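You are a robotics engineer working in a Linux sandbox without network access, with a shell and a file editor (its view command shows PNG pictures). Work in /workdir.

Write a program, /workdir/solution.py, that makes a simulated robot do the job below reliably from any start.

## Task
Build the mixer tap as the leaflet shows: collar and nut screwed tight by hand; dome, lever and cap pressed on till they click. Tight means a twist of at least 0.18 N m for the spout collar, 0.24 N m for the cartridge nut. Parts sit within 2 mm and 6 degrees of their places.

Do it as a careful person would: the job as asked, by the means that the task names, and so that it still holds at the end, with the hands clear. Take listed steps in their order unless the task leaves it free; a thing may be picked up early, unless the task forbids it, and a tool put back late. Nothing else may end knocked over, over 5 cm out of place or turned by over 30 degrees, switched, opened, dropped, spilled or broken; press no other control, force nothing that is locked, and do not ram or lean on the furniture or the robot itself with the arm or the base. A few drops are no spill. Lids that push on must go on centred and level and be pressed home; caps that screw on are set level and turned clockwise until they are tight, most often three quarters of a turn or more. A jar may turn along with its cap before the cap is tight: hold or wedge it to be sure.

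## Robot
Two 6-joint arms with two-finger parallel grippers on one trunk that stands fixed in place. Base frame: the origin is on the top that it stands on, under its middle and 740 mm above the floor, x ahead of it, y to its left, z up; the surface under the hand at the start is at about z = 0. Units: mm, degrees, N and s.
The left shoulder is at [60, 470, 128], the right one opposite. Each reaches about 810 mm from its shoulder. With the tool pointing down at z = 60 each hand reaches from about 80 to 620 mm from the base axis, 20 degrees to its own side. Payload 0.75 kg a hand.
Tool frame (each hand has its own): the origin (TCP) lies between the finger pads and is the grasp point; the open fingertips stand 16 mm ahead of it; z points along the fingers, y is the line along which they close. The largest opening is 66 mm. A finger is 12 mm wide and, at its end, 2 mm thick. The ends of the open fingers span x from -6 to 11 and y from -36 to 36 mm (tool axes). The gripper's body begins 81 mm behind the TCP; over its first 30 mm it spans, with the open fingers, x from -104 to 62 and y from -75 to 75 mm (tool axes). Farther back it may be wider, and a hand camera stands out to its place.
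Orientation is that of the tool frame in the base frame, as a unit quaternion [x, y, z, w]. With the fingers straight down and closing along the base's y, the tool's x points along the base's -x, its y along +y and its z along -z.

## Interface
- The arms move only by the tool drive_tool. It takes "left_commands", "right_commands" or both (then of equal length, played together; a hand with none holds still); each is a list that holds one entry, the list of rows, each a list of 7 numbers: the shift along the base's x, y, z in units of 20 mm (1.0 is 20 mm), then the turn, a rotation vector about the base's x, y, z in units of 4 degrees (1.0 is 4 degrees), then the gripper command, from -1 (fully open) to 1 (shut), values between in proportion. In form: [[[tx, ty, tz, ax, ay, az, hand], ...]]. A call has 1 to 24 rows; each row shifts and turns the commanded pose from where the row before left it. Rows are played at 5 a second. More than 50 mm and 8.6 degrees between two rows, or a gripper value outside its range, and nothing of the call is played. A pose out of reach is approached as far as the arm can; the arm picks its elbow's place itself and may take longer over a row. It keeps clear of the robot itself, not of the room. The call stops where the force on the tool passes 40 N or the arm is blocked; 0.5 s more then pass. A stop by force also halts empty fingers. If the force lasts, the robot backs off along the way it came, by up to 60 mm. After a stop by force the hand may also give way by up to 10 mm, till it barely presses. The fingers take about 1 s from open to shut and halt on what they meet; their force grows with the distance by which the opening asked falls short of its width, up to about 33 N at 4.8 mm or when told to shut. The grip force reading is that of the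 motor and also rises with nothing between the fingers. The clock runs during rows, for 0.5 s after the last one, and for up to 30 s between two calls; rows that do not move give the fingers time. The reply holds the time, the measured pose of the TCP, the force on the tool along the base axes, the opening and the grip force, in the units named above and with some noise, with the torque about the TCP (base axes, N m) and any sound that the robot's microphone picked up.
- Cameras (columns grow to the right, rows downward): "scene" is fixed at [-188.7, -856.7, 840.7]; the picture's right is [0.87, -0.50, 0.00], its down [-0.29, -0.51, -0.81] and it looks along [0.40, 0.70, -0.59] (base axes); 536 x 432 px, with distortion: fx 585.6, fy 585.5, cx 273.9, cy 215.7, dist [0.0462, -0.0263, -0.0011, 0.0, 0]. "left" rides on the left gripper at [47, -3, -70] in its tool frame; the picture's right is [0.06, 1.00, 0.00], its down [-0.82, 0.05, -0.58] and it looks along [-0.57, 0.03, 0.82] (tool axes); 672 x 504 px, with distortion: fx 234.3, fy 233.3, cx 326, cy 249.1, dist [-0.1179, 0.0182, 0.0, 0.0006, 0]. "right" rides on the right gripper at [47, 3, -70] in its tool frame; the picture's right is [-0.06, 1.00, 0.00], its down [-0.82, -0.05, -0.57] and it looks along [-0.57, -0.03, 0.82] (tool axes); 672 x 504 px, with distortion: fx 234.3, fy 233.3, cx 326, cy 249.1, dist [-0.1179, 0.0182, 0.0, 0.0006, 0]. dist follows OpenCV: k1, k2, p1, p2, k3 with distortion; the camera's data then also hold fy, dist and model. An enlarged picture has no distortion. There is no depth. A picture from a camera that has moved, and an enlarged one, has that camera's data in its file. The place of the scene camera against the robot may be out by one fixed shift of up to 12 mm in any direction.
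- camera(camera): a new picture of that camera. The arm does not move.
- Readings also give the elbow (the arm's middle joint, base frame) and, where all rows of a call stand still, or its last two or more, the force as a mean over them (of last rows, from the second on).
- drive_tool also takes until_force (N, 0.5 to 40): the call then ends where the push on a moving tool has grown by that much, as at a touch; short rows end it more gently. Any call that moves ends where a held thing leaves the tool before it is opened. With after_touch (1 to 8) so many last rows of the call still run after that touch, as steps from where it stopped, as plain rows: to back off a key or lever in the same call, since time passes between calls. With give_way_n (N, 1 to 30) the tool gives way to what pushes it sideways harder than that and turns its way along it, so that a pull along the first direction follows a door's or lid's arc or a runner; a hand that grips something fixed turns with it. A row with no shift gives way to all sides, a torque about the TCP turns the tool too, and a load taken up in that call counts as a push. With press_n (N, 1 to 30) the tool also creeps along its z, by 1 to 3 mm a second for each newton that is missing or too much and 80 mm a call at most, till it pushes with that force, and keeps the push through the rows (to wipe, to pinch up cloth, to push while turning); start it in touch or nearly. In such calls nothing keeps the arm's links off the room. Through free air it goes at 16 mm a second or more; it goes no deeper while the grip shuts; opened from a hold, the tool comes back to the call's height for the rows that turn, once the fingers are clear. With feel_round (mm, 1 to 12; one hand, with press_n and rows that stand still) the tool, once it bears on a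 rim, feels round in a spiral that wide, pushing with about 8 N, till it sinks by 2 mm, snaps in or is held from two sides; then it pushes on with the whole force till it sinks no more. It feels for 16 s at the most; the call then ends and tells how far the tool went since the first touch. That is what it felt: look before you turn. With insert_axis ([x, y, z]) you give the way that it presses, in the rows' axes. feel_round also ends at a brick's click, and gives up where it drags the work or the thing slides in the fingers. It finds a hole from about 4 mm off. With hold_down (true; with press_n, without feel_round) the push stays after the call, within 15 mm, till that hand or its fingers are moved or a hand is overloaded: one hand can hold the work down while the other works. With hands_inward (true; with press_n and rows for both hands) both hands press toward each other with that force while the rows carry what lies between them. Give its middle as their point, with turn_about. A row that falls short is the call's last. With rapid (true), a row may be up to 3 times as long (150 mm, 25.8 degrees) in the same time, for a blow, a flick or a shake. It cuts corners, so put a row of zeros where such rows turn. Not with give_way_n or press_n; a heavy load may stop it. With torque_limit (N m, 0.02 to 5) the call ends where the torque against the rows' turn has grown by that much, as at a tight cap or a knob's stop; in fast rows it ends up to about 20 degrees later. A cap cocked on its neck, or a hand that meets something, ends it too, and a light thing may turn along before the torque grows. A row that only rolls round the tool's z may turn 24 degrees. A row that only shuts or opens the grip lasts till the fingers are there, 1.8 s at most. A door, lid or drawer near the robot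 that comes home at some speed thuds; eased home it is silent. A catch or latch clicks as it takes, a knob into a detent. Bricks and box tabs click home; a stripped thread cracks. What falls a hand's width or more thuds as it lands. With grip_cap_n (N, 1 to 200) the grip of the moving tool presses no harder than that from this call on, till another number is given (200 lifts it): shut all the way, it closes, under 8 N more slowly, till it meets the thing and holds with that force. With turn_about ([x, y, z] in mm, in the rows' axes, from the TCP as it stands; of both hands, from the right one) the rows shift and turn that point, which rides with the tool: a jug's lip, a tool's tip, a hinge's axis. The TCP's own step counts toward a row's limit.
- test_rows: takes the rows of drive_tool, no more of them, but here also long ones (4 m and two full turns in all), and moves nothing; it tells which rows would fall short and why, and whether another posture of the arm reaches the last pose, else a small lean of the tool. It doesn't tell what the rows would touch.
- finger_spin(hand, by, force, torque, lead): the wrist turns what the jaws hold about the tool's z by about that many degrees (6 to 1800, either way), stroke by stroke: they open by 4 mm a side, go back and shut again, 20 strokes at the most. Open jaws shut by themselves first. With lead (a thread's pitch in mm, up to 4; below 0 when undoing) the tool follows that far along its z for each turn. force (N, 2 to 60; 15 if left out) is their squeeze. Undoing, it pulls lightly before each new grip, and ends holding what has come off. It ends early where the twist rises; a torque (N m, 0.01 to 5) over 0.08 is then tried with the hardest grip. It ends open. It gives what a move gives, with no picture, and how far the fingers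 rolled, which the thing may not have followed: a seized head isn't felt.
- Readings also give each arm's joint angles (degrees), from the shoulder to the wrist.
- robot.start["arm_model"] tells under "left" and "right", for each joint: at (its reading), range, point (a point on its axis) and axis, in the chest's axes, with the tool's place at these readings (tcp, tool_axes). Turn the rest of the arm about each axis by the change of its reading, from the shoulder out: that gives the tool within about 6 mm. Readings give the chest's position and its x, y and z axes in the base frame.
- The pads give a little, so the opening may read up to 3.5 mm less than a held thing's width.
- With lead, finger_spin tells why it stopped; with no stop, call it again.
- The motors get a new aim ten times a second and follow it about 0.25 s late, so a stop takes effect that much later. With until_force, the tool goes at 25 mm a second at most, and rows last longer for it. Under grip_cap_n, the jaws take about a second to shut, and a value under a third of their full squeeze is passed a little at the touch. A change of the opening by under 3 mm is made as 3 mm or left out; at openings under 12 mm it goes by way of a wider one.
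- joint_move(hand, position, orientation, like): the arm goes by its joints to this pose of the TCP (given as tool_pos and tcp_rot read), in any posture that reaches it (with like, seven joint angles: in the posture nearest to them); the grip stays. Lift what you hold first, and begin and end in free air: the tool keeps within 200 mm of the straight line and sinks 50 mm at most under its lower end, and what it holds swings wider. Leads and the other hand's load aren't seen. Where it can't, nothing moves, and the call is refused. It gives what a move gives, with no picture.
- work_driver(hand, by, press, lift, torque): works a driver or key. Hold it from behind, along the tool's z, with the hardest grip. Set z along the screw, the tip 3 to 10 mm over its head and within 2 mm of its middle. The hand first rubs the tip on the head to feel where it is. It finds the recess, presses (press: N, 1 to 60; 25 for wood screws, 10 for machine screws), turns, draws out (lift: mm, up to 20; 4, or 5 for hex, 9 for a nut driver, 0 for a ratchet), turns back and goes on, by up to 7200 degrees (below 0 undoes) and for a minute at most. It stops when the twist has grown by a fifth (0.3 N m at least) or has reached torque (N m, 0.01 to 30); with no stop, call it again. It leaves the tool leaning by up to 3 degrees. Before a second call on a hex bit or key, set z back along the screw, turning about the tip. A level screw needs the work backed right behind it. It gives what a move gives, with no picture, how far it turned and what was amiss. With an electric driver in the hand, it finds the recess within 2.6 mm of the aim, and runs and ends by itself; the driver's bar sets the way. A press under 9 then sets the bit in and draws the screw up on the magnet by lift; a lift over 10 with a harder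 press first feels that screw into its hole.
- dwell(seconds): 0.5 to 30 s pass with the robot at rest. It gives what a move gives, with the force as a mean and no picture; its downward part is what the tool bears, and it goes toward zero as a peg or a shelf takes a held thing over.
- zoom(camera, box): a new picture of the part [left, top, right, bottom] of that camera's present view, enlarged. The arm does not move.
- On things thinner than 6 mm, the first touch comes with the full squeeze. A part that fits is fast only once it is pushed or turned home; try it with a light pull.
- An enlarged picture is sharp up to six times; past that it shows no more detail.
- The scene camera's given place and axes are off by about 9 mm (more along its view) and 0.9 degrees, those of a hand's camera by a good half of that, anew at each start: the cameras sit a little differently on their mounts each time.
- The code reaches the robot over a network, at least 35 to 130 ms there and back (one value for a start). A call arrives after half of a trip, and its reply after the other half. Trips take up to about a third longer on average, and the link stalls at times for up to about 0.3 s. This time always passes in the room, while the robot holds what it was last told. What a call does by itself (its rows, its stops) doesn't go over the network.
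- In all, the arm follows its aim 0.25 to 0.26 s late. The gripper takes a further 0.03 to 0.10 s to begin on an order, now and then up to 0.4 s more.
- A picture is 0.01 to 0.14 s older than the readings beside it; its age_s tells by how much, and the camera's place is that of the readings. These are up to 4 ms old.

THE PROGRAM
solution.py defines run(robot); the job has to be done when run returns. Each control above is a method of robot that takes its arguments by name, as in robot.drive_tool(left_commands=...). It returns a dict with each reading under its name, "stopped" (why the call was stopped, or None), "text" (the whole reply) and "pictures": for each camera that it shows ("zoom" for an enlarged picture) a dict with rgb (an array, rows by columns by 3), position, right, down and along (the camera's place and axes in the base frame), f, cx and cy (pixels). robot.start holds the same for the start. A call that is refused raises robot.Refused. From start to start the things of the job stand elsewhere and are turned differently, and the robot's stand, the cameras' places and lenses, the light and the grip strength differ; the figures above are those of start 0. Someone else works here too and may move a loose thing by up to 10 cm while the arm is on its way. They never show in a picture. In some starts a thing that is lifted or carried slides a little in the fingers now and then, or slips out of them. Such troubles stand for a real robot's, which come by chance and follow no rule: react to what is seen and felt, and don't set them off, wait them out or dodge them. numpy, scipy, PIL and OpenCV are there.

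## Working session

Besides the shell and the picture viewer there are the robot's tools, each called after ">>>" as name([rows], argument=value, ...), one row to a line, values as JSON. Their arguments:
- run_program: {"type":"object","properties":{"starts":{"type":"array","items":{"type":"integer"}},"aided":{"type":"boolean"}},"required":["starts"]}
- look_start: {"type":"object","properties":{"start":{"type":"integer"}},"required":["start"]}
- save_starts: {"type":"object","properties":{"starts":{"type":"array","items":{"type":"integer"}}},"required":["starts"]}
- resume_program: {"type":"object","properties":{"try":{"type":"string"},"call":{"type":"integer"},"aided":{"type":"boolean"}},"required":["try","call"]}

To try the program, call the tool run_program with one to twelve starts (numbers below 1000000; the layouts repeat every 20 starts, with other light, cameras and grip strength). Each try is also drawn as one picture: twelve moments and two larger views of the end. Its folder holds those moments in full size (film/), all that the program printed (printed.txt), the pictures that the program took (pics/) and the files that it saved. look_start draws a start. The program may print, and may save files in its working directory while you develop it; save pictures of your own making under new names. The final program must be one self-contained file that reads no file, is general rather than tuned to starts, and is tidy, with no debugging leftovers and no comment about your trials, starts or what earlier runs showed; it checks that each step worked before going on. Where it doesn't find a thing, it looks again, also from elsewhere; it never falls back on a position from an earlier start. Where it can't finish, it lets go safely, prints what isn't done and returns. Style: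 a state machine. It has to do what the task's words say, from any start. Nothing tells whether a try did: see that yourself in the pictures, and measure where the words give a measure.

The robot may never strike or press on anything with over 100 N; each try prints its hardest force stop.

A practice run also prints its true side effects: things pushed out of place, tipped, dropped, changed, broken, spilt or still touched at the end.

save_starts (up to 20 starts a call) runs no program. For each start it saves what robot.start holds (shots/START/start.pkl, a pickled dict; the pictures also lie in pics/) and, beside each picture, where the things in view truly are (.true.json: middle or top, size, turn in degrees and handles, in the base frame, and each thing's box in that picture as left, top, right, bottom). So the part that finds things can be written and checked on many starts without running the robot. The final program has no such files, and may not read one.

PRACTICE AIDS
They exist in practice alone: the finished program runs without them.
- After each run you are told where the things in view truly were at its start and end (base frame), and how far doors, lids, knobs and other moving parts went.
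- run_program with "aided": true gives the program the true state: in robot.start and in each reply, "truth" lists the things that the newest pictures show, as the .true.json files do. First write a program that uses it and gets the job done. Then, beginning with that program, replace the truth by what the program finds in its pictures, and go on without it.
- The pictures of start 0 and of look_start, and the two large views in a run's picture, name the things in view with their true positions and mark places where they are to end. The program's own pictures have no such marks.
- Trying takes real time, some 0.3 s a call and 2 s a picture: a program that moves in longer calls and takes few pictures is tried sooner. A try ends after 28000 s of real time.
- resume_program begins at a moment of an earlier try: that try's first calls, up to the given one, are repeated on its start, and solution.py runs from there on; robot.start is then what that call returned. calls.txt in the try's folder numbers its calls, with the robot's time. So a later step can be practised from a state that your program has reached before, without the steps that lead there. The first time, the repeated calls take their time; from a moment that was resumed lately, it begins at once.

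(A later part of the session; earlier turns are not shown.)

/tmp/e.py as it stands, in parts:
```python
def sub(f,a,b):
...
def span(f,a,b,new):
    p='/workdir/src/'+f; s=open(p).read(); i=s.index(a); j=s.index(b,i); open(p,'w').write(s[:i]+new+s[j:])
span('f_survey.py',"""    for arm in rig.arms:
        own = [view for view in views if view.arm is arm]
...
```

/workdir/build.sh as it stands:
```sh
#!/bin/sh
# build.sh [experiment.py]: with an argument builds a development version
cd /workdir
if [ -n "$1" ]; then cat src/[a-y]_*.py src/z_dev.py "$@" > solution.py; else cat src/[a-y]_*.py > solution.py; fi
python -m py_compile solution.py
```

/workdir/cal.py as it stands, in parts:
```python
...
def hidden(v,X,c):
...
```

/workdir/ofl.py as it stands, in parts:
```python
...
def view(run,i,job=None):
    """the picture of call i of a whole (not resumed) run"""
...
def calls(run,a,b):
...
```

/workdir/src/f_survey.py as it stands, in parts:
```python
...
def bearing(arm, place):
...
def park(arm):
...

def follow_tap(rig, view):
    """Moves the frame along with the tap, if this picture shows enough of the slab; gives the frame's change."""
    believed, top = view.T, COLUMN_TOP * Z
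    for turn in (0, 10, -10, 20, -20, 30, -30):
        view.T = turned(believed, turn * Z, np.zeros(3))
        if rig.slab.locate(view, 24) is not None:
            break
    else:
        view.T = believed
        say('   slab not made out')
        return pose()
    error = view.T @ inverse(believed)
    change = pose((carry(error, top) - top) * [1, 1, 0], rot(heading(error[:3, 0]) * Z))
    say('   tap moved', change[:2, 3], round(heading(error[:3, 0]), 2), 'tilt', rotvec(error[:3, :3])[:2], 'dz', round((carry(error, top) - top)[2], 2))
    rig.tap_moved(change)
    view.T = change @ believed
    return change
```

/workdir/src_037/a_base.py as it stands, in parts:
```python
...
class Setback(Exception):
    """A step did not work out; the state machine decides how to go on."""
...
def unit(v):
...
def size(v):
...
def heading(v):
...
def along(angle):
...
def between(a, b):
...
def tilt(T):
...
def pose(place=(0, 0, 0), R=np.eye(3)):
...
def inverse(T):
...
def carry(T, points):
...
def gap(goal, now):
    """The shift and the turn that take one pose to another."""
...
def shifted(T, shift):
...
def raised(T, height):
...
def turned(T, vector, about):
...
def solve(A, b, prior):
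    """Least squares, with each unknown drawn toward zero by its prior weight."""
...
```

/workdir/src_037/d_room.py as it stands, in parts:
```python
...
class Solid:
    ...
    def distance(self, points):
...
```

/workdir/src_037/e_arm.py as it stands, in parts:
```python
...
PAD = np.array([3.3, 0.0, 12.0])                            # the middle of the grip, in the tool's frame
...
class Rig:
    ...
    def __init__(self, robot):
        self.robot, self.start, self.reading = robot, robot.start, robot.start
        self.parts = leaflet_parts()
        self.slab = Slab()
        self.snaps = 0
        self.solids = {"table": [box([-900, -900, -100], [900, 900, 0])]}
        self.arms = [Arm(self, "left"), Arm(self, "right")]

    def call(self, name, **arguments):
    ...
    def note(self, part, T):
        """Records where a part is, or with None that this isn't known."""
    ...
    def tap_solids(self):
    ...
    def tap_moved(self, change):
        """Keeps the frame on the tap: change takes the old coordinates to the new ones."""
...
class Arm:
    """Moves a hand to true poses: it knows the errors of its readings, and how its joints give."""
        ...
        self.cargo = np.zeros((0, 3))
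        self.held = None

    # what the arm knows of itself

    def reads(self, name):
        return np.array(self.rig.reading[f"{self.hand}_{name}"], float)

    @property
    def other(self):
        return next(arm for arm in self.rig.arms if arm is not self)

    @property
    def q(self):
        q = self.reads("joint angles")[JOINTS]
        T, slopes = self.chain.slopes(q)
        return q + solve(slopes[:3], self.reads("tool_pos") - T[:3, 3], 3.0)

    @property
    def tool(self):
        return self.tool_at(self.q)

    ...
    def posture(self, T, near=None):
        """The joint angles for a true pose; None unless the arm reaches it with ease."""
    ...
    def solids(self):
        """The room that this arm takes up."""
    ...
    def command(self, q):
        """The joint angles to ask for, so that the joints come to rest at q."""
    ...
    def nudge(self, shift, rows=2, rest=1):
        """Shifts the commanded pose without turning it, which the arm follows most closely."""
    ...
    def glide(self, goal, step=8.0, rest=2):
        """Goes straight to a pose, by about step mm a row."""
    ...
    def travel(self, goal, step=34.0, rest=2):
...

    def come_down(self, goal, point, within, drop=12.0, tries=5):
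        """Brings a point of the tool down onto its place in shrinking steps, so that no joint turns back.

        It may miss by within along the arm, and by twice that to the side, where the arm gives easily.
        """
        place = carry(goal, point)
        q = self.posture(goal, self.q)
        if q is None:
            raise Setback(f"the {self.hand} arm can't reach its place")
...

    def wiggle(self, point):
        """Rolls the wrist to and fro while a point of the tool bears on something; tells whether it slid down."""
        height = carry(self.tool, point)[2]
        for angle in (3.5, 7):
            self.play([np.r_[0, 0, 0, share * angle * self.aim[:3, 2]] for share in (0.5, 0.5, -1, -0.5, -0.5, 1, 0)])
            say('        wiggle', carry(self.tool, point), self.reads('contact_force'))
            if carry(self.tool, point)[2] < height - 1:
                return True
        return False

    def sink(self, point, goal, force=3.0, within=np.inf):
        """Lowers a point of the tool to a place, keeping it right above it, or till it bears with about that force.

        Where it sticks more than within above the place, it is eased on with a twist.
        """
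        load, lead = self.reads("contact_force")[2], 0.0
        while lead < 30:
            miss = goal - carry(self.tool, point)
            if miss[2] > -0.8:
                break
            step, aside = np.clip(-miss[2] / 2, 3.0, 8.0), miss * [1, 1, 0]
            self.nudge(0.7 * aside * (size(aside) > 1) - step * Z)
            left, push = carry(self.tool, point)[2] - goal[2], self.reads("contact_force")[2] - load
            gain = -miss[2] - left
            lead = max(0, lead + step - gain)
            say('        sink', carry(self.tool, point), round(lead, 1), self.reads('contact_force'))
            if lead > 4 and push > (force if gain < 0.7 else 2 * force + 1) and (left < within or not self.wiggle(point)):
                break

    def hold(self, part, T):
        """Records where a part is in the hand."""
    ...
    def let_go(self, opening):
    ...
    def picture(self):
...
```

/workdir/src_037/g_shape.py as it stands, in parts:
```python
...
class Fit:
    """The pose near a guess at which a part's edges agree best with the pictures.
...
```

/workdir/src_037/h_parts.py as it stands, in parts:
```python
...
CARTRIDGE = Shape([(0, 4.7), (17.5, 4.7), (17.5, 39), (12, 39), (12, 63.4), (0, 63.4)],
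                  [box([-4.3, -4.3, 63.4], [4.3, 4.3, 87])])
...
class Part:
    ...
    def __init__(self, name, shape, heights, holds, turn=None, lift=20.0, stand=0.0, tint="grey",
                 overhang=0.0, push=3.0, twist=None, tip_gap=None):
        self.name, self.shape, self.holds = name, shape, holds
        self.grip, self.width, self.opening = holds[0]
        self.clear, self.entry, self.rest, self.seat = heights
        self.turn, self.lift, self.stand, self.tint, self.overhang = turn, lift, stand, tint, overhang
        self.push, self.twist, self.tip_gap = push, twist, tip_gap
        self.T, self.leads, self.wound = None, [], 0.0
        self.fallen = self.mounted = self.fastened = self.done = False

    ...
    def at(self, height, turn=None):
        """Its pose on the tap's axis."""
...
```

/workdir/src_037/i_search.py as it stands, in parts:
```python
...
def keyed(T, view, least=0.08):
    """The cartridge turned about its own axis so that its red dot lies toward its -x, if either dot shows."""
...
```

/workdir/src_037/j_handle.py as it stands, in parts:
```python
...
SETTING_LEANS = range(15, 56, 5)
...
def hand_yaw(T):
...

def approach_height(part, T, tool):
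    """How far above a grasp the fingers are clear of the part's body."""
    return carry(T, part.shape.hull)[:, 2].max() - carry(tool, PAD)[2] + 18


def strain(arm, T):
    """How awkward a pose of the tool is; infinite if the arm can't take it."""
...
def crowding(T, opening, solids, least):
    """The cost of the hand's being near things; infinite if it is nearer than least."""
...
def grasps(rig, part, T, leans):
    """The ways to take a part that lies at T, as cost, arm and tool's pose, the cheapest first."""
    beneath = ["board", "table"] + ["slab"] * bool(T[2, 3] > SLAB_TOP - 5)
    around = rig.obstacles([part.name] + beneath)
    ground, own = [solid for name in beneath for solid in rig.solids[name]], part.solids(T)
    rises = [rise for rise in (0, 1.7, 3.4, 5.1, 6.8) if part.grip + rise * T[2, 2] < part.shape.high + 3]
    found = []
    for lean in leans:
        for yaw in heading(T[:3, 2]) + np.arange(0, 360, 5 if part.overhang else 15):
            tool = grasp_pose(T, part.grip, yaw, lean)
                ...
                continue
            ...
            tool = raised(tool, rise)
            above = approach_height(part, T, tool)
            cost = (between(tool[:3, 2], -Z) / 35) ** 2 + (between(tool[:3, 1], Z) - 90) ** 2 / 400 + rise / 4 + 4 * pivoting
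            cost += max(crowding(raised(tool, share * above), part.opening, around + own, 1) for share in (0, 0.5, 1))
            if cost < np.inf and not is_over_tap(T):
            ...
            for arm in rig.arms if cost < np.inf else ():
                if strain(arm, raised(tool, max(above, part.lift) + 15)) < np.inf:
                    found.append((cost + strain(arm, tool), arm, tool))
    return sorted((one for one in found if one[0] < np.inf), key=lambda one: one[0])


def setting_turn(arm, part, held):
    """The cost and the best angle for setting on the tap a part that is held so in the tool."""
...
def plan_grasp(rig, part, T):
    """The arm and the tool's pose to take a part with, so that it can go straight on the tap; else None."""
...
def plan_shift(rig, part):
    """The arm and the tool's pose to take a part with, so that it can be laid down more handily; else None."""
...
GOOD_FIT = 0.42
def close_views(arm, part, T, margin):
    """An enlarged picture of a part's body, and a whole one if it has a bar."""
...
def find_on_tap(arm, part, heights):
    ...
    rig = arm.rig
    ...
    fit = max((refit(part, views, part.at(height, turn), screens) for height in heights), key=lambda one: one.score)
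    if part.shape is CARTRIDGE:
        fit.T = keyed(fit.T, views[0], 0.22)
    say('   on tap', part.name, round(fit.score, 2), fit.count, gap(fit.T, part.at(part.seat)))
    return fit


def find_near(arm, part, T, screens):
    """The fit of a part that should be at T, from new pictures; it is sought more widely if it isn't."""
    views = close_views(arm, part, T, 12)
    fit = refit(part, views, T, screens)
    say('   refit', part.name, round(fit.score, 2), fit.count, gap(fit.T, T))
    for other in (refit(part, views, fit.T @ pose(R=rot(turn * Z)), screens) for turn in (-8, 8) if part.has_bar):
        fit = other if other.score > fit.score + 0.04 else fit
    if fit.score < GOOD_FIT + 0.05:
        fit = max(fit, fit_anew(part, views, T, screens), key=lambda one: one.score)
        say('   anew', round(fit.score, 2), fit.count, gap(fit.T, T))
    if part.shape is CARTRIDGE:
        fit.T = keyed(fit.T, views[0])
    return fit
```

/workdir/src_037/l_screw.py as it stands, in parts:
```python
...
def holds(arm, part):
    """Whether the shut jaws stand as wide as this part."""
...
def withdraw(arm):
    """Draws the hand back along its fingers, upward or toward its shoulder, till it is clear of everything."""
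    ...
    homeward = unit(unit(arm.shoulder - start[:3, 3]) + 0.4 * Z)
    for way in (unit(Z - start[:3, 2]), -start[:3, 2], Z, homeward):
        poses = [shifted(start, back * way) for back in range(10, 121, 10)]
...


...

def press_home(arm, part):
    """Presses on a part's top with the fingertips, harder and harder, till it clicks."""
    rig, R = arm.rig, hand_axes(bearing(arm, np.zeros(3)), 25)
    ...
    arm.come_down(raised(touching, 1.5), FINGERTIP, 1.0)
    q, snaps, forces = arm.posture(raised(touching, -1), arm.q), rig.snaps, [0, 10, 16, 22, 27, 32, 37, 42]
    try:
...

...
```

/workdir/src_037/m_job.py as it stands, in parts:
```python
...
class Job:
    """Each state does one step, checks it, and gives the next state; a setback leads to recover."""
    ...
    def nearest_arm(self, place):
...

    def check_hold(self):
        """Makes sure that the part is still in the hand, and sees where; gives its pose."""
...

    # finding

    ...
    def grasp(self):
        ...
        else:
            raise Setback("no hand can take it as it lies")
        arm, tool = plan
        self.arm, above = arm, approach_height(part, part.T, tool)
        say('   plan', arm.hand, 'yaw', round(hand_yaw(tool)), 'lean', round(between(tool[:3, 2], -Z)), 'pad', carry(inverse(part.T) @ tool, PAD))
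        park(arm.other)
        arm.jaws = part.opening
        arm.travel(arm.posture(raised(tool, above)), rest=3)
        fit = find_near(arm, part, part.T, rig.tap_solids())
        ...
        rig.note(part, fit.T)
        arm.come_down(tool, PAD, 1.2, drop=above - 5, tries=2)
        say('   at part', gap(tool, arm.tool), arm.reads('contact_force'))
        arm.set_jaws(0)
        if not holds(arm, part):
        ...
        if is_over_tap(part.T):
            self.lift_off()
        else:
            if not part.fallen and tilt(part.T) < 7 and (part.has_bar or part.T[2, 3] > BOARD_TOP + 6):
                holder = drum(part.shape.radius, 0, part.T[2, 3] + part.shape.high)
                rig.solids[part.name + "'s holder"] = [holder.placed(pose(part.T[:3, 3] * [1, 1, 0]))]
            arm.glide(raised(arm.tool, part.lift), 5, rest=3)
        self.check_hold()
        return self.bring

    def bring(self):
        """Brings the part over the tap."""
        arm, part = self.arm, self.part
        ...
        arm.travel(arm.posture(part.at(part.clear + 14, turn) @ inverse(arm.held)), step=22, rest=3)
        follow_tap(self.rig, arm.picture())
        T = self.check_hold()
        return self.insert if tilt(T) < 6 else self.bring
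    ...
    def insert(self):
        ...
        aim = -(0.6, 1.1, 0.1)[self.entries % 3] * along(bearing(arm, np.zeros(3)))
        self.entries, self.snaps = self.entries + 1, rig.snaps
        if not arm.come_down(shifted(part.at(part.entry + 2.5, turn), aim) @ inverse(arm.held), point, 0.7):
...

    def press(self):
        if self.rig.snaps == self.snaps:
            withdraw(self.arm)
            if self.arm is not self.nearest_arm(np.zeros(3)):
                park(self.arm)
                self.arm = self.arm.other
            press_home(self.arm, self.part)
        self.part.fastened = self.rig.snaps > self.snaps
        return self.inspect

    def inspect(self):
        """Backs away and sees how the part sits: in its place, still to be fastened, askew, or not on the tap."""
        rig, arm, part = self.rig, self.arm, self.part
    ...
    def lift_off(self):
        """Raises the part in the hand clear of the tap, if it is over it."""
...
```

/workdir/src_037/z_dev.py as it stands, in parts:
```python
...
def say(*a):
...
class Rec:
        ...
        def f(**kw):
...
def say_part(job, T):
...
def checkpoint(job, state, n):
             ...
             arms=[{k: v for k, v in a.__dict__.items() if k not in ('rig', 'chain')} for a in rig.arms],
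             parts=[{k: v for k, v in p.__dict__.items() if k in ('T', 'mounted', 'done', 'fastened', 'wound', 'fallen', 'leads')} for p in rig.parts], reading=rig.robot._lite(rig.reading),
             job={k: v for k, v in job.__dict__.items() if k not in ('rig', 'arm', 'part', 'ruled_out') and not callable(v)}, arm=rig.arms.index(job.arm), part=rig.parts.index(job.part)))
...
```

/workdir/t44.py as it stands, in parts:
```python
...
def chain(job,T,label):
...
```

```bash
cd /workdir && export OMP_NUM_THREADS=1 OPENBLAS_NUM_THREADS=1 && R=$(ls runs | grep 037_) && (python t65.py lever $R 2>&1 | cut -c1-150 > /tmp/a.txt & python t65.py cap $R 2>&1 | cut -c1-150 > /tmp/b.txt; wait); cat /tmp/a.txt; echo; cat /tmp/b.txt
```

```text
240 r lean 22 slab 0.53 n78 [-0.2 -0.1  0.4]  true err [-1.1 -0.1  1.7] ->  [-1.2 -0.2  2.1]
241 r lean 26 slab 0.53 n95 [-0.1 -0.5 -0. ]  true err [ 1.  -0.   0.6] ->  [ 0.9 -0.5  0.6]
242 r lean 53 NONE 0.52 n88 [ 0.1  1.9 -0. ]  true err [-1.5 -2.5 -3.9] ->  [-1.5 -0.5 -3.9]
242 r lean 53 NONE 0.51 n90 [ 0.   1.9 -0.2]  true err [-1.1 -2.3 -2.4] ->  [-1.1 -0.3 -2.6]
243 r lean 53 NONE 0.50 n91 [ 0.1  0.9 -0.9]  true err [-0.7 -2.2  0.8] ->  [-0.6 -1.3 -0.2]
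246 r lean 26 slab 0.58 n81 [ 0.4 -0.4 -0.7]  true err [-0.1  1.3  0.9] ->  [0.3 0.9 0.2]
247 r lean 25 slab 0.50 n87 [ 0.5 -0.4 -1.2]  true err [-0.2 -0.1  1.8] ->  [ 0.3 -0.5  0.6]
248 l lean 52 NONE 0.52 n89 [-0.3 -0.2 -0.1]  true err [1.1 1.9 0.5] ->  [0.8 1.7 0.4]
248 l lean 53 NONE 0.56 n88 [-0.3  0.1 -0.2]  true err [1.  1.3 0.5] ->  [0.7 1.5 0.3]
249 l lean 33 slab 0.58 n85 [-0.4  0.3 -0. ]  true err [-1.4  0.8 -0.9] ->  [-1.7  1.1 -0.9]
250 r lean 30 slab 0.56 n85 [ 0.3 -0.3 -0.3]  true err [0.4 0.3 1.3] ->  [ 0.7 -0.1  0.9]
251 r lean 42 NONE 0.56 n93 [ 0.3  0.2 -0. ]  true err [ 0.8 -2.2  0.5] ->  [ 1.1 -2.1  0.5]
251 r lean 43 NONE 0.54 n95 [-0.3  0.3 -0.6]  true err [ 0.6 -2.8  1.2] ->  [ 0.3 -2.4  0.6]

240 r lean 44 NONE 0.57 n135 [ 0.1 -0.5 -0.1]  true err [ 0.7  1.8 -0.8] ->  [ 0.8  1.3 -0.9]
240 r lean 44 NONE 0.57 n134 [-0.1 -0.5 -0.1]  true err [0.5 2.  0.2] ->  [0.4 1.4 0.1]
241 r lean 30 NONE 0.55 n138 [-0.4 -0.2  0.4]  true err [ 0.2  0.2 -0.6] ->  [-0.1  0.  -0.2]
243 r lean 15 slab 0.55 n120 [ 0.4 -0.6  0.3]  true err [-1.1 -0.4 -0.4] ->  [-0.7 -1.  -0.1]
246 r lean 25 slab 0.56 n123 [-0.6 -0.7  0.2]  true err [ 1.5  1.3 -0.8] ->  [ 0.9  0.6 -0.6]
247 r lean 30 NONE 0.56 n142 [ 0.4 -0.8 -0.2]  true err [0.8 1.9 0.2] ->  [ 1.2  1.1 -0.1]
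249 r lean 25 slab 0.57 n131 [-0.6 -1.   0.3]  true err [-0.   1.2 -0.9] ->  [-0.6  0.3 -0.7]
249 r lean 25 slab 0.57 n130 [-0.3 -0.9  0.1]  true err [ 0.5  1.2 -0.7] ->  [ 0.2  0.3 -0.7]
250 r lean 30 NONE 0.56 n143 [ 0.2 -0.4  0. ]  true err [ 0.4  1.3 -0.6] ->  [ 0.6  0.9 -0.6]
251 r lean 24 slab 0.58 n135 [ 0.  -0.2  0.1]  true err [-0.6  0.3 -0.1] ->  [-0.6  0.   0. ]
```

```bash
cd /workdir && cat ed.py - > /tmp/e.py <<'E'

# A: approach along the jaws' plane
span('e_arm.py','    def come_down(','    def wiggle(','''    def come_down(self, goal, point, within, drop=12.0, tries=5, up=Z):
        """Brings a point of the tool down onto its place in shrinking steps, so that no joint turns back.

        It may miss by within along the arm, and by twice that to the side, where the arm gives easily.
        """
        place = carry(goal, point)
        q = self.posture(goal, self.q)
        if q is None:
            raise Setback(f"the {self.hand} arm can't reach its place")
        slopes = self.slopes(q, point)
        side = unit(slopes[:3, 0] - slopes[:3, 0] @ up * up)
        side *= np.sign(np.linalg.solve(slopes, np.r_[-up, 0, 0, 0])[0] + 1e-9)
        self.glide(shifted(goal, (drop + 5) * up - 4 * side), 6, rest=0)
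        self.glide(shifted(goal, (drop - 2) * up - 2.5 * side), 6, rest=1)
        load = self.force @ up
        for attempt in range(tries):
            miss = place - carry(self.tool, point)
            if attempt:
                self.nudge(miss + (drop + 12) * up - 8 * side, rest=0)
                self.nudge(-14 * up + 5.5 * side, rows=3)
                miss = place - carry(self.tool, point)
            for _ in range(7):
                if miss @ up > -0.8:
                    break
                if self.force @ up > load + 12:
                    return False
                share = 0.6 if miss @ up < -4 else 0.9
                self.nudge(miss - (1 - share) * (miss @ up * up + max(0, miss @ side) * side))
                miss = place - carry(self.tool, point)
                say('        miss', miss, 'side', round(miss @ side, 2), self.force)
            if size(miss - miss @ up * up - miss @ side * side / 2) < within and abs(miss @ up) < 2:
                return True
        return False

''')
sub('e_arm.py','''    @property
    def shoulder(self):''','''    @property
    def force(self):
        return self.base[:3, :3] @ self.reads("contact_force")

    @property
    def shoulder(self):''')
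sub('e_arm.py','''load, lead = self.reads("contact_force")[2], 0.0''','''load, lead = self.force[2], 0.0''')
sub('e_arm.py','''self.reads("contact_force")[2] - load''','''self.force[2] - load''')
sub('j_handle.py','''def approach_height(part, T, tool):
    """How far above a grasp the fingers are clear of the part's body."""
    return carry(T, part.shape.hull)[:, 2].max() - carry(tool, PAD)[2] + 18
''','''def upward(tool):
    """The steepest way that open fingers can take without sweeping over what lies between them."""
    return unit(Z - tool[2, 1] * tool[:3, 1])


def approach_height(part, T, tool):
    """How far above a grasp the fingers are clear of the part's body."""
    return ((carry(T, part.shape.hull) - carry(tool, PAD)) @ upward(tool)).max() + 18
''')
sub('j_handle.py','''            above = approach_height(part, T, tool)
            cost = (''','''            above = approach_height(part, T, tool)
            path = [shifted(tool, share * above * upward(tool)) for share in (0, 0.3, 0.6, 1)]
            cost = (''')
sub('j_handle.py','''max(crowding(raised(tool, share * above), part.opening, around + own, 1) for share in (0, 0.5, 1))''','''max(crowding(step, part.opening, around + own, 1) for step in path)''')
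sub('j_handle.py','''                if strain(arm, raised(tool, max(above, part.lift) + 15)) < np.inf:
                    found.append((cost + strain(arm, tool), arm, tool))''','''                if strain(arm, raised(path[-1], max(0, part.lift - above) + 15)) < np.inf:
                    failures = sum(by is arm and np.abs(gap(tool, failed)).max() < 22 for by, failed in part.failed_grasps)
                    found.append((cost + strain(arm, tool) + 8 * failures, arm, tool))''')
sub('h_parts.py','self.T, self.leads, self.wound = None, [], 0.0','self.T, self.leads, self.failed_grasps, self.wound = None, [], [], 0.0')
sub('m_job.py','''        self.arm, above = arm, approach_height(part, part.T, tool)
''','''        self.arm, above, up = arm, approach_height(part, part.T, tool), upward(tool)
        part.failed_grasps.append(plan)
''')
sub('m_job.py','arm.travel(arm.posture(raised(tool, above)), rest=3)','arm.travel(arm.posture(shifted(tool, above * up)), rest=3)')
sub('m_job.py','''        arm.come_down(tool, PAD, 1.2, drop=above - 5, tries=2)
        say('   at part', gap(tool, arm.tool), arm.reads('contact_force'))
''','''        arm.come_down(tool, PAD, 1.2, drop=above - 5, tries=2, up=up)
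        say('   at part', gap(tool, arm.tool), arm.reads('contact_force'))
        if (carry(arm.tool, PAD) - carry(tool, PAD)) @ up > 4:
            raise Setback("the fingers do not get down beside it")
''')
sub('m_job.py','''        self.check_hold()
        return self.bring

    def bring''','''        self.check_hold()
        part.failed_grasps.clear()
        return self.bring

    def bring''')
sub('l_screw.py','for way in (unit(Z - start[:3, 2]), -start[:3, 2], Z, homeward):','for way in (unit(upward(start) - start[:3, 2]), -start[:3, 2], upward(start), homeward):')

# B: a part that has slid in the fingers
sub('j_handle.py','''    if part.shape is CARTRIDGE:
        fit.T = keyed(fit.T, views[0])
    return fit
''','''    if part.shape is CARTRIDGE:
        fit.T = keyed(fit.T, views[0])
    return fit


def find_in_hand(arm, part):
    """The fit of the part that a hand holds; it is sought all along the pads, in case it has slid."""
    tool, screens = arm.tool, arm.rig.tap_solids()
    fit = find_near(arm, part, tool @ arm.held, screens)
    if fit.score > GOOD_FIT + 0.04:
        return fit
    views = close_views(arm, part, tool @ arm.held, 30)[:1]
    slid = [shifted(turned(arm.held, pivot * Y, PAD), [x, 0, z])
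            for x in (-14, -7, 0, 7, 14) for z in (-7, 0, 7, 14, 21) for pivot in (0, -20, 20)]
    fits = [Fit(part.shape.turned, views, tool @ held, (2.5, 2.5, 2.5, 7, 7, 0.01), screens)
            for held in slid if part.shape.solids[0].distance(carry(inverse(held), PAD)) < 4]
    other = find_near(arm, part, max(fits + [fit], key=lambda one: one.score * one.count / (one.count + 20)).T, screens)
    say('   slid?', len(fits), round(other.score, 2), gap(other.T, tool @ arm.held))
    return other if other.score > fit.score + 0.05 else fit
''')
span('m_job.py','    def check_hold(self):','    # finding','''    def sees_hold(self):
        """Makes sure that the part is still in the hand, and tells whether the camera shows where."""
        arm, part = self.arm, self.part
        if not holds(arm, part):
            raise Setback("it has slipped out of the fingers")
        fit = find_in_hand(arm, part)
        if fit.score < GOOD_FIT - 0.06:
            return False
        arm.hold(part, fit.T)
        say_part(self, fit.T)
        return True

    def check_hold(self):
        """The pose of the part in the hand, as seen now."""
        if not self.sees_hold():
            raise Setback("it can't be made out between the fingers")
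        return self.arm.tool @ self.arm.held

''')
sub('m_job.py','''        self.check_hold()
        arm.glide(raised(place, 5)''','''        self.sees_hold()
        arm.glide(raised(place, 5)''')
sub('m_job.py','''            self.lift_off()
            self.check_hold()
            return self.bring
''','''            self.lift_off()
            return self.bring if self.sees_hold() else self.lay_down
''')

# C(i): keep the frame on the top part where the slab is hidden
sub('f_survey.py','''    """Moves the frame along with the tap, if this picture shows enough of the slab; gives the frame's change."""''','''    """Moves the frame along with the tap, if this picture shows enough of the slab; gives the frame's change.

    With the solids of a part that hangs over the tap, it goes by the topmost part where the slab is hidden.
    """''')
sub('f_survey.py','def follow_tap(rig, view):','def follow_tap(rig, view, hanging=()):')
sub('f_survey.py','''        say('   slab not made out')
        return pose()
''','''        say('   slab not made out')
        return follow_top(rig, view, hanging) if hanging else pose()
''')
open('/workdir/src/f_survey.py','a').write('''

def follow_top(rig, view, hanging):
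    change = pose()
    for top in [part for part in rig.parts if part.done and part.shape is not CARTRIDGE][-1:]:
        screens = [solid for solid in rig.tap_solids() if solid not in rig.solids[top.name]] + hanging
        fit = Fit(top.shape.turned, [view], top.T, (2, 2, 1.5, 0.3, 0.3, 0.01), screens)
        say('   top', top.name, round(fit.score, 2), fit.count, (fit.T - top.T)[:3, 3])
        if fit.score > GOOD_FIT + 0.05 and fit.count > 40:
            change = pose(-fit.T[:3, 3] * [1, 1, 0])
    rig.tap_moved(change)
    return change
''')
sub('m_job.py','''        follow_tap(self.rig, arm.picture())
        T = self.check_hold()''','''        follow_tap(self.rig, arm.picture(), part.solids(arm.tool @ arm.held))
        T = self.check_hold()''')

# D: always press home
span('m_job.py','    def press(self):','    def inspect(self):','''    def press(self):
        """Presses the part home. One that has clicked on the way in, or won't click, gets a firm push all the same."""
        withdraw(self.arm)
        if self.arm is not self.nearest_arm(np.zeros(3)):
            park(self.arm)
            self.arm = self.arm.other
        press_home(self.arm, self.part, 32 if self.rig.snaps > self.snaps else 42)
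        self.presses += 1
        self.part.fastened = self.rig.snaps > self.snaps or self.presses > 1
        return self.inspect

''')
sub('m_job.py','''        self.snaps = 0
        self.straight''','''        self.snaps = 0
        self.presses = 0
        self.straight''')
sub('m_job.py','self.entries, self.snaps = self.entries + 1, rig.snaps','self.entries, self.snaps, self.presses = self.entries + 1, rig.snaps, 0')
sub('l_screw.py','''def press_home(arm, part):
    """Presses on a part's top with the fingertips, harder and harder, till it clicks."""''','''def press_home(arm, part, most):
    """Presses on a part's top with the fingertips, harder and harder, till it clicks or bears the most force."""''')
sub('l_screw.py','''rig.snaps, [0, 10, 16, 22, 27, 32, 37, 42]''','''rig.snaps, [0, 10, 16, *range(22, most + 1, 5)]''')
E
python /tmp/e.py && sed -i "s/'fallen', 'leads')/'fallen', 'leads')/" src/z_dev.py && cat src/d_room.py && ./build.sh exp/full.py && echo ok
```

```text
# ---------------------------------------------------------------- keeping clear of things

OPEN = 66.0
BOARD_TOP = 12.0
BOARD_HALF = np.array([160.0, 400.0])
COLUMN_TOP = 163.0


class Solid:
    """A box or a cylinder along its own z."""

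    def __init__(self, T, half, is_round):
        self.T, self.half, self.is_round = T, np.array(half, float), is_round

    def placed(self, T):
        return Solid(T @ self.T, self.half, self.is_round)

    def distance(self, points):
        p = np.abs((points - self.T[:3, 3]) @ self.T[:3, :3])
        if self.is_round:
            p = np.stack([np.hypot(p[..., 0], p[..., 1]), p[..., 2]], -1)
        p = p - self.half
        return np.linalg.norm(np.maximum(p, 0), axis=-1) + np.minimum(p.max(-1), 0)

    def lines(self, eye):
        """The ends of the edges: a box's twelve, or a cylinder's sides from an eye and chords of its top."""
        if self.is_round:
            seen = carry(inverse(self.T), eye)
            angle = np.degrees(np.arccos(min(1.0, self.half[0] / size(seen[:2]))))
            ends = [[self.half[0] * along(heading(seen) + side * angle) + end * self.half[1] * Z for end in (-1, 1)]
                    for side in (-1, 1)]
            ends += [[self.half[0] * along(a + b) + self.half[1] * Z for b in (0, 18)] for a in range(0, 360, 18)]
        else:
            ends = [[np.roll([end, a, b], k) * self.half for end in (-1, 1)]
                    for k in range(3) for a in (-1, 1) for b in (-1, 1)]
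        return carry(self.T, ends)

    def skin(self, step=12.0):
        """Points spread over the surface."""
        spans = [np.linspace(-h, h, int(2 * h / step) + 2) for h in self.half]
        if self.is_round:
            angles = np.linspace(0, 360, int(6.3 * self.half[0] / step) + 6, endpoint=False)
            points = [self.half[0] * along(a) + z * Z for a in angles for z in spans[1]]
        else:
            points = np.stack(np.meshgrid(*spans), -1).reshape(-1, 3)
            points = points[(np.abs(points) == self.half).any(1)]
        return carry(self.T, points)


def box(low, high):
    return Solid(pose(np.add(low, high) / 2), np.subtract(high, low) / 2, False)


def drum(radius, bottom, top):
    return Solid(pose((bottom + top) / 2 * Z), [radius, (top - bottom) / 2], True)


def upright_to(axis):
    """The least turn that takes z to this axis."""
    return rot(unit(np.cross(Z, axis) + 1e-9 * X) * between(Z, axis))


def rod(radius, a, b):
    run = np.subtract(b, a)
    return Solid(pose(np.add(a, b) / 2, upright_to(run)), [radius, size(run) / 2], True)


def clearance(points, solids):
    return min((solid.distance(points).min() for solid in solids), default=np.inf)


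def finger_section(z, opening):
    """A finger's span in x and y of the tool, at a depth z."""
    back = np.minimum(17.0 - z, 62.0)
    return (-1.5 - 0.39 * back, 8.5 + 0.35 * back,
            opening / 2 + 0.08 * back, opening / 2 + 3.0 + 0.40 * back)


HAND_BODY = [box([-30, -75, -125], [30, 75, -81]), box([35, -12, -95], [62, 12, -62]),
             box([-104, -28, -150], [-30, 28, -90]), box([-30, -35, -230], [30, 35, -125])]
BODY_POINTS = np.concatenate([solid.skin(22.0) for solid in HAND_BODY])


def hand_points(opening):
    points = []
    for z in (17, 9, 0, -10, -20, -32, -45, -62):
        x0, x1, y0, y1 = finger_section(z, opening)
        points += [[x, side * y, z] for x in (x0, (x0 + x1) / 2, x1) for y in (y0, y1) for side in (-1, 1)]
    return np.vstack([points, BODY_POINTS])


def clear_of_fingers(view, tool, opening, margin):
    """The mask of the pixels that the camera's own hand does not cover."""
    height, width = view.free.shape
    pixels = np.stack(np.meshgrid(np.arange(1.5, width, 4), np.arange(1.5, height, 4)), -1)
    rays, eye = view.rays(pixels) @ tool[:3, :3], carry(inverse(tool), view.eye)
    covered = rays[..., 2] < 0.16
    for z in np.arange(17.0 + margin, eye[2] + 4, -1.5):
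        x, y = np.moveaxis(eye[:2] + rays[..., :2] * (z - eye[2]) / np.maximum(rays[..., 2:], 0.16), -1, 0)
        x0, x1, y0, y1 = finger_section(min(z, 17.0), opening)
        covered |= (x > x0 - margin) & (x < x1 + margin) & (np.abs(y) > y0 - margin) & (np.abs(y) < y1 + margin)
    free = cv2.resize((~covered).astype(np.uint8), (width, height), interpolation=cv2.INTER_NEAREST)
    return cv2.erode(free, np.ones((5, 5)), borderValue=0)
ok
```

```bash
cd /workdir && export OMP_NUM_THREADS=1 OPENBLAS_NUM_THREADS=1 && cat ed.py - > /tmp/e.py <<'E'

sub('j_handle.py','''                if strain(arm, raised(path[-1], max(0, part.lift - above) + 15)) < np.inf:
                    failures = sum(by is arm and np.abs(gap(tool, failed)).max() < 22 for by, failed in part.failed_grasps)
''','''                failures = sum(by is arm and np.abs(gap(tool, failed)).max() < 22 for by, failed in part.failed_grasps)
                if failures < 2 and strain(arm, raised(path[-1], max(0, part.lift - above) + 15)) < np.inf:
''')
sub('m_job.py','''        else:
            raise Setback("no hand can take it as it lies")''','''        else:
            part.failed_grasps.clear()
            raise Setback("no hand can take it as it lies")''')
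E
python /tmp/e.py
cat > exp/feel.py <<'E'
MOST_STEPS = 30
def feel(arm, width, force=5):
    reply = arm.rig.call("drive_tool", **{arm.hand + "_commands": [[[0] * 6 + [1]] * 2]}, press_n=force, feel_round=width, insert_axis=(arm.base[:3, :3].T @ -Z).tolist())
    arm.way = np.zeros(6)
    arm.aim, arm.sure_of_aim = arm.chain.tool(arm.command(arm.q)), False
def grope(arm, point, reach=2.4):
    start = carry(arm.tool, point)
    side = unit(arm.slopes(arm.q, point)[:3, 0] * [1, 1, 0]); out = np.cross(side, Z)
    for k, lane in enumerate((0, 0, 1.2, -1.2, 2.4, -2.4)):
        target = lane * out + (-1) ** k * reach * side + GROPE_AT[0]
        for _ in range(7):
            miss = target - carry(arm.tool, point)
            if abs(miss @ side) < 0.7: break
            arm.nudge(2.2 * np.clip(miss @ side, -1.6, 1.6) * side + np.clip(miss @ out, -1.2, 1.2) * out, rows=2, rest=0)
            now = carry(arm.tool, point)
            say('        grope', lane, round(now @ side, 1), round(now @ out, 1), round(now[2], 1), arm.force)
            if now[2] < start[2] - 1.2: return True
    return False
GROPE_AT = [np.zeros(3)]
def main(job, state):
    global SETTING_LEANS
    rig = job.rig; rng = np.random.default_rng(int(abs(rig.start['left_tool_pos'][0] * 977 + rig.start['right_tool_pos'][1] * 131)))
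    steep = rng.random() < 0.5; say('steep', steep)
    choose, insert = Job.choose, Job.insert; left = {'lever': 6, 'cap': 6}; order = list(rng.permutation(3))
    def choose_():
        global SETTING_LEANS
        for p in rig.parts:
            if p.name not in ('cartridge', 'lever', 'cap'): p.done = True
        nxt = choose(job)
        if steep and job.part.name != 'cartridge': SETTING_LEANS = range(45, 56, 5)
        if nxt.__name__ == 'review': raise KeyboardInterrupt
        return nxt
    def insert_():
        arm, part = job.arm, job.part
        if not left.get(part.name): return insert(job)
        left[part.name] -= 1; job.steps = 0
        method = ('feel4', 'grope', 'feel9')[order[left[part.name] % 3]]
        turn, point = setting_turn(arm, part, arm.held)[1], arm.held[:3, 3]
        aim = 1.8 * along(rng.uniform(0, 360)); GROPE_AT[0] = aim; snaps = rig.snaps
        arm.come_down(shifted(part.at(part.entry + 2.5, turn), aim) @ inverse(arm.held), point, 0.7)
        depth, entered = max(part.entry - 6, part.rest - 1.5), max(part.entry - 3.5, part.rest + 1.5)
        arm.sink(point, aim + depth * Z, 4)
        a, t0, f0, before = carry(arm.tool, point), rig.reading['time_s'], arm.force, arm.tool @ arm.held
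        if a[2] > entered:
            grope(arm, point) if method == 'grope' else feel(arm, int(method[4:]))
            if method == 'grope': arm.sink(point, carry(arm.tool, point) * [1, 1, 0] + depth * Z, part.push)
        else: method = 'none'
        b, t1, f1, believed = carry(arm.tool, point), rig.reading['time_s'], arm.force, arm.tool @ arm.held
        T = job.check_hold(); r = along(bearing(arm, np.zeros(3))); R = np.array([r, np.cross(Z, r), Z])
        say('TRIAL', part.name, arm.hand[0], 'lean', round(between(arm.tool[:3, 2], -Z)), method, 'IN' if T[2, 3] < entered else 'OUT', 'aim', R @ aim, 'land', R @ a, 'end', R @ b, 'seen', R @ T[:3, 3], 'tilt', round(tilt(before), 1), round(tilt(T), 1), 'dt', round(t1 - t0), 'Fz', round(f0[2]), round(f1[2]), 'snap', rig.snaps - snaps)
        if rig.snaps > snaps:
            left[part.name] = 0; job.snaps = snaps
            part.mounted = True; rig.note(part, part.at(part.rest, heading(T[:3, 0]))); arm.let_go(part.opening)
            return job.fasten
        arm.glide(shifted(arm.tool, (part.clear + 14 - T[2, 3]) * Z), 4)
        return job.bring
    choose_.__name__ = 'choose'; insert_.__name__ = 'insert'; job.choose, job.insert = choose_, insert_
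    job.run(state)
def follow_top(rig, view, hanging):
    change = pose()
    for top in [part for part in rig.parts if part.done and part.mounted and part.shape is not CARTRIDGE][-1:]:
        screens = [solid for solid in rig.tap_solids() if solid not in rig.solids[top.name]] + hanging
        fit = Fit(top.shape.turned, [view], top.T, (2, 2, 1.5, 0.3, 0.3, 0.01), screens)
        say('   top', top.name, round(fit.score, 2), fit.count, (fit.T - top.T)[:3, 3])
        if fit.score > GOOD_FIT + 0.05 and fit.count > 40:
            change = pose(-fit.T[:3, 3] * [1, 1, 0])
    rig.tap_moved(change)
    return change
E
cat > t68.py <<'E'
from ofl import *
import ofl
# offline: planning with tilted jaws (spout lodged on its peg), and the slid lever
run='037_start244'; cks=pickle.load(open(f'runs/{run}/ck.pkl','rb')); n=[k for k in cks if k[1]=='grasp'][-1][0]
job,st=load(run,n,'grasp'); rig,part=job.rig,job.part; print(part.name,part.T[:3,3],tilt(part.T))
for k in range(5):
    plan=plan_grasp(rig,part,part.T); kind='direct'
    if plan is None: plan,kind=plan_shift(rig,part),'shift'
    if plan is None: print(None); break
    arm,tool=plan; print(kind,arm.hand,round(hand_yaw(tool)),round(between(tool[:3,2],-Z)),upward(tool),round(approach_height(part,part.T,tool))); part.failed_grasps.append(plan)
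run='037_start242'; job,st=load(run,584,'bring'); rig,arm,part=job.rig,job.arm,job.part
vs=[view(run,i,job) for i in calls(run,582,584)]
ofl.close_views=lambda *a:vs
Arm.tool=property(lambda s:vs[0].tool)
t=time.time(); f=find_in_hand(arm,part); print(f.score,tilt(f.T),time.time()-t)
E
python t68.py 2>&1 | tail -20
```

```text
spout [118.41 168.61  57.45] 30.314985574351176
direct left -101 32 [-0.43  0.08  0.9 ] 30
direct left -73 40 [-0.48 -0.15  0.86] 25
direct right 74 57 [-0.4   0.11  0.91] 31
direct left -101 32 [-0.43  0.08  0.9 ] 30
direct left -73 40 [-0.48 -0.15  0.86] 25
   refit lever 0.34 270 [ 0.29  0.17 -0.73 -0.06  1.16 -0.55]
   anew 0.34 270 [ 0.29  0.17 -0.73 -0.06  1.16 -0.55]
   refit lever 0.52 305 [ 0.51 -0.06 -0.2  -1.02 -0.94  1.72]
   slid? 60 0.57 [ -1.75   0.98 -12.83  10.83  -8.82  -6.54]
0.57073665226574 21.12218005321625 9.017323017120361
```

```bash
cd /workdir && ./build.sh exp/feel.py
```

```text
(no output)
```

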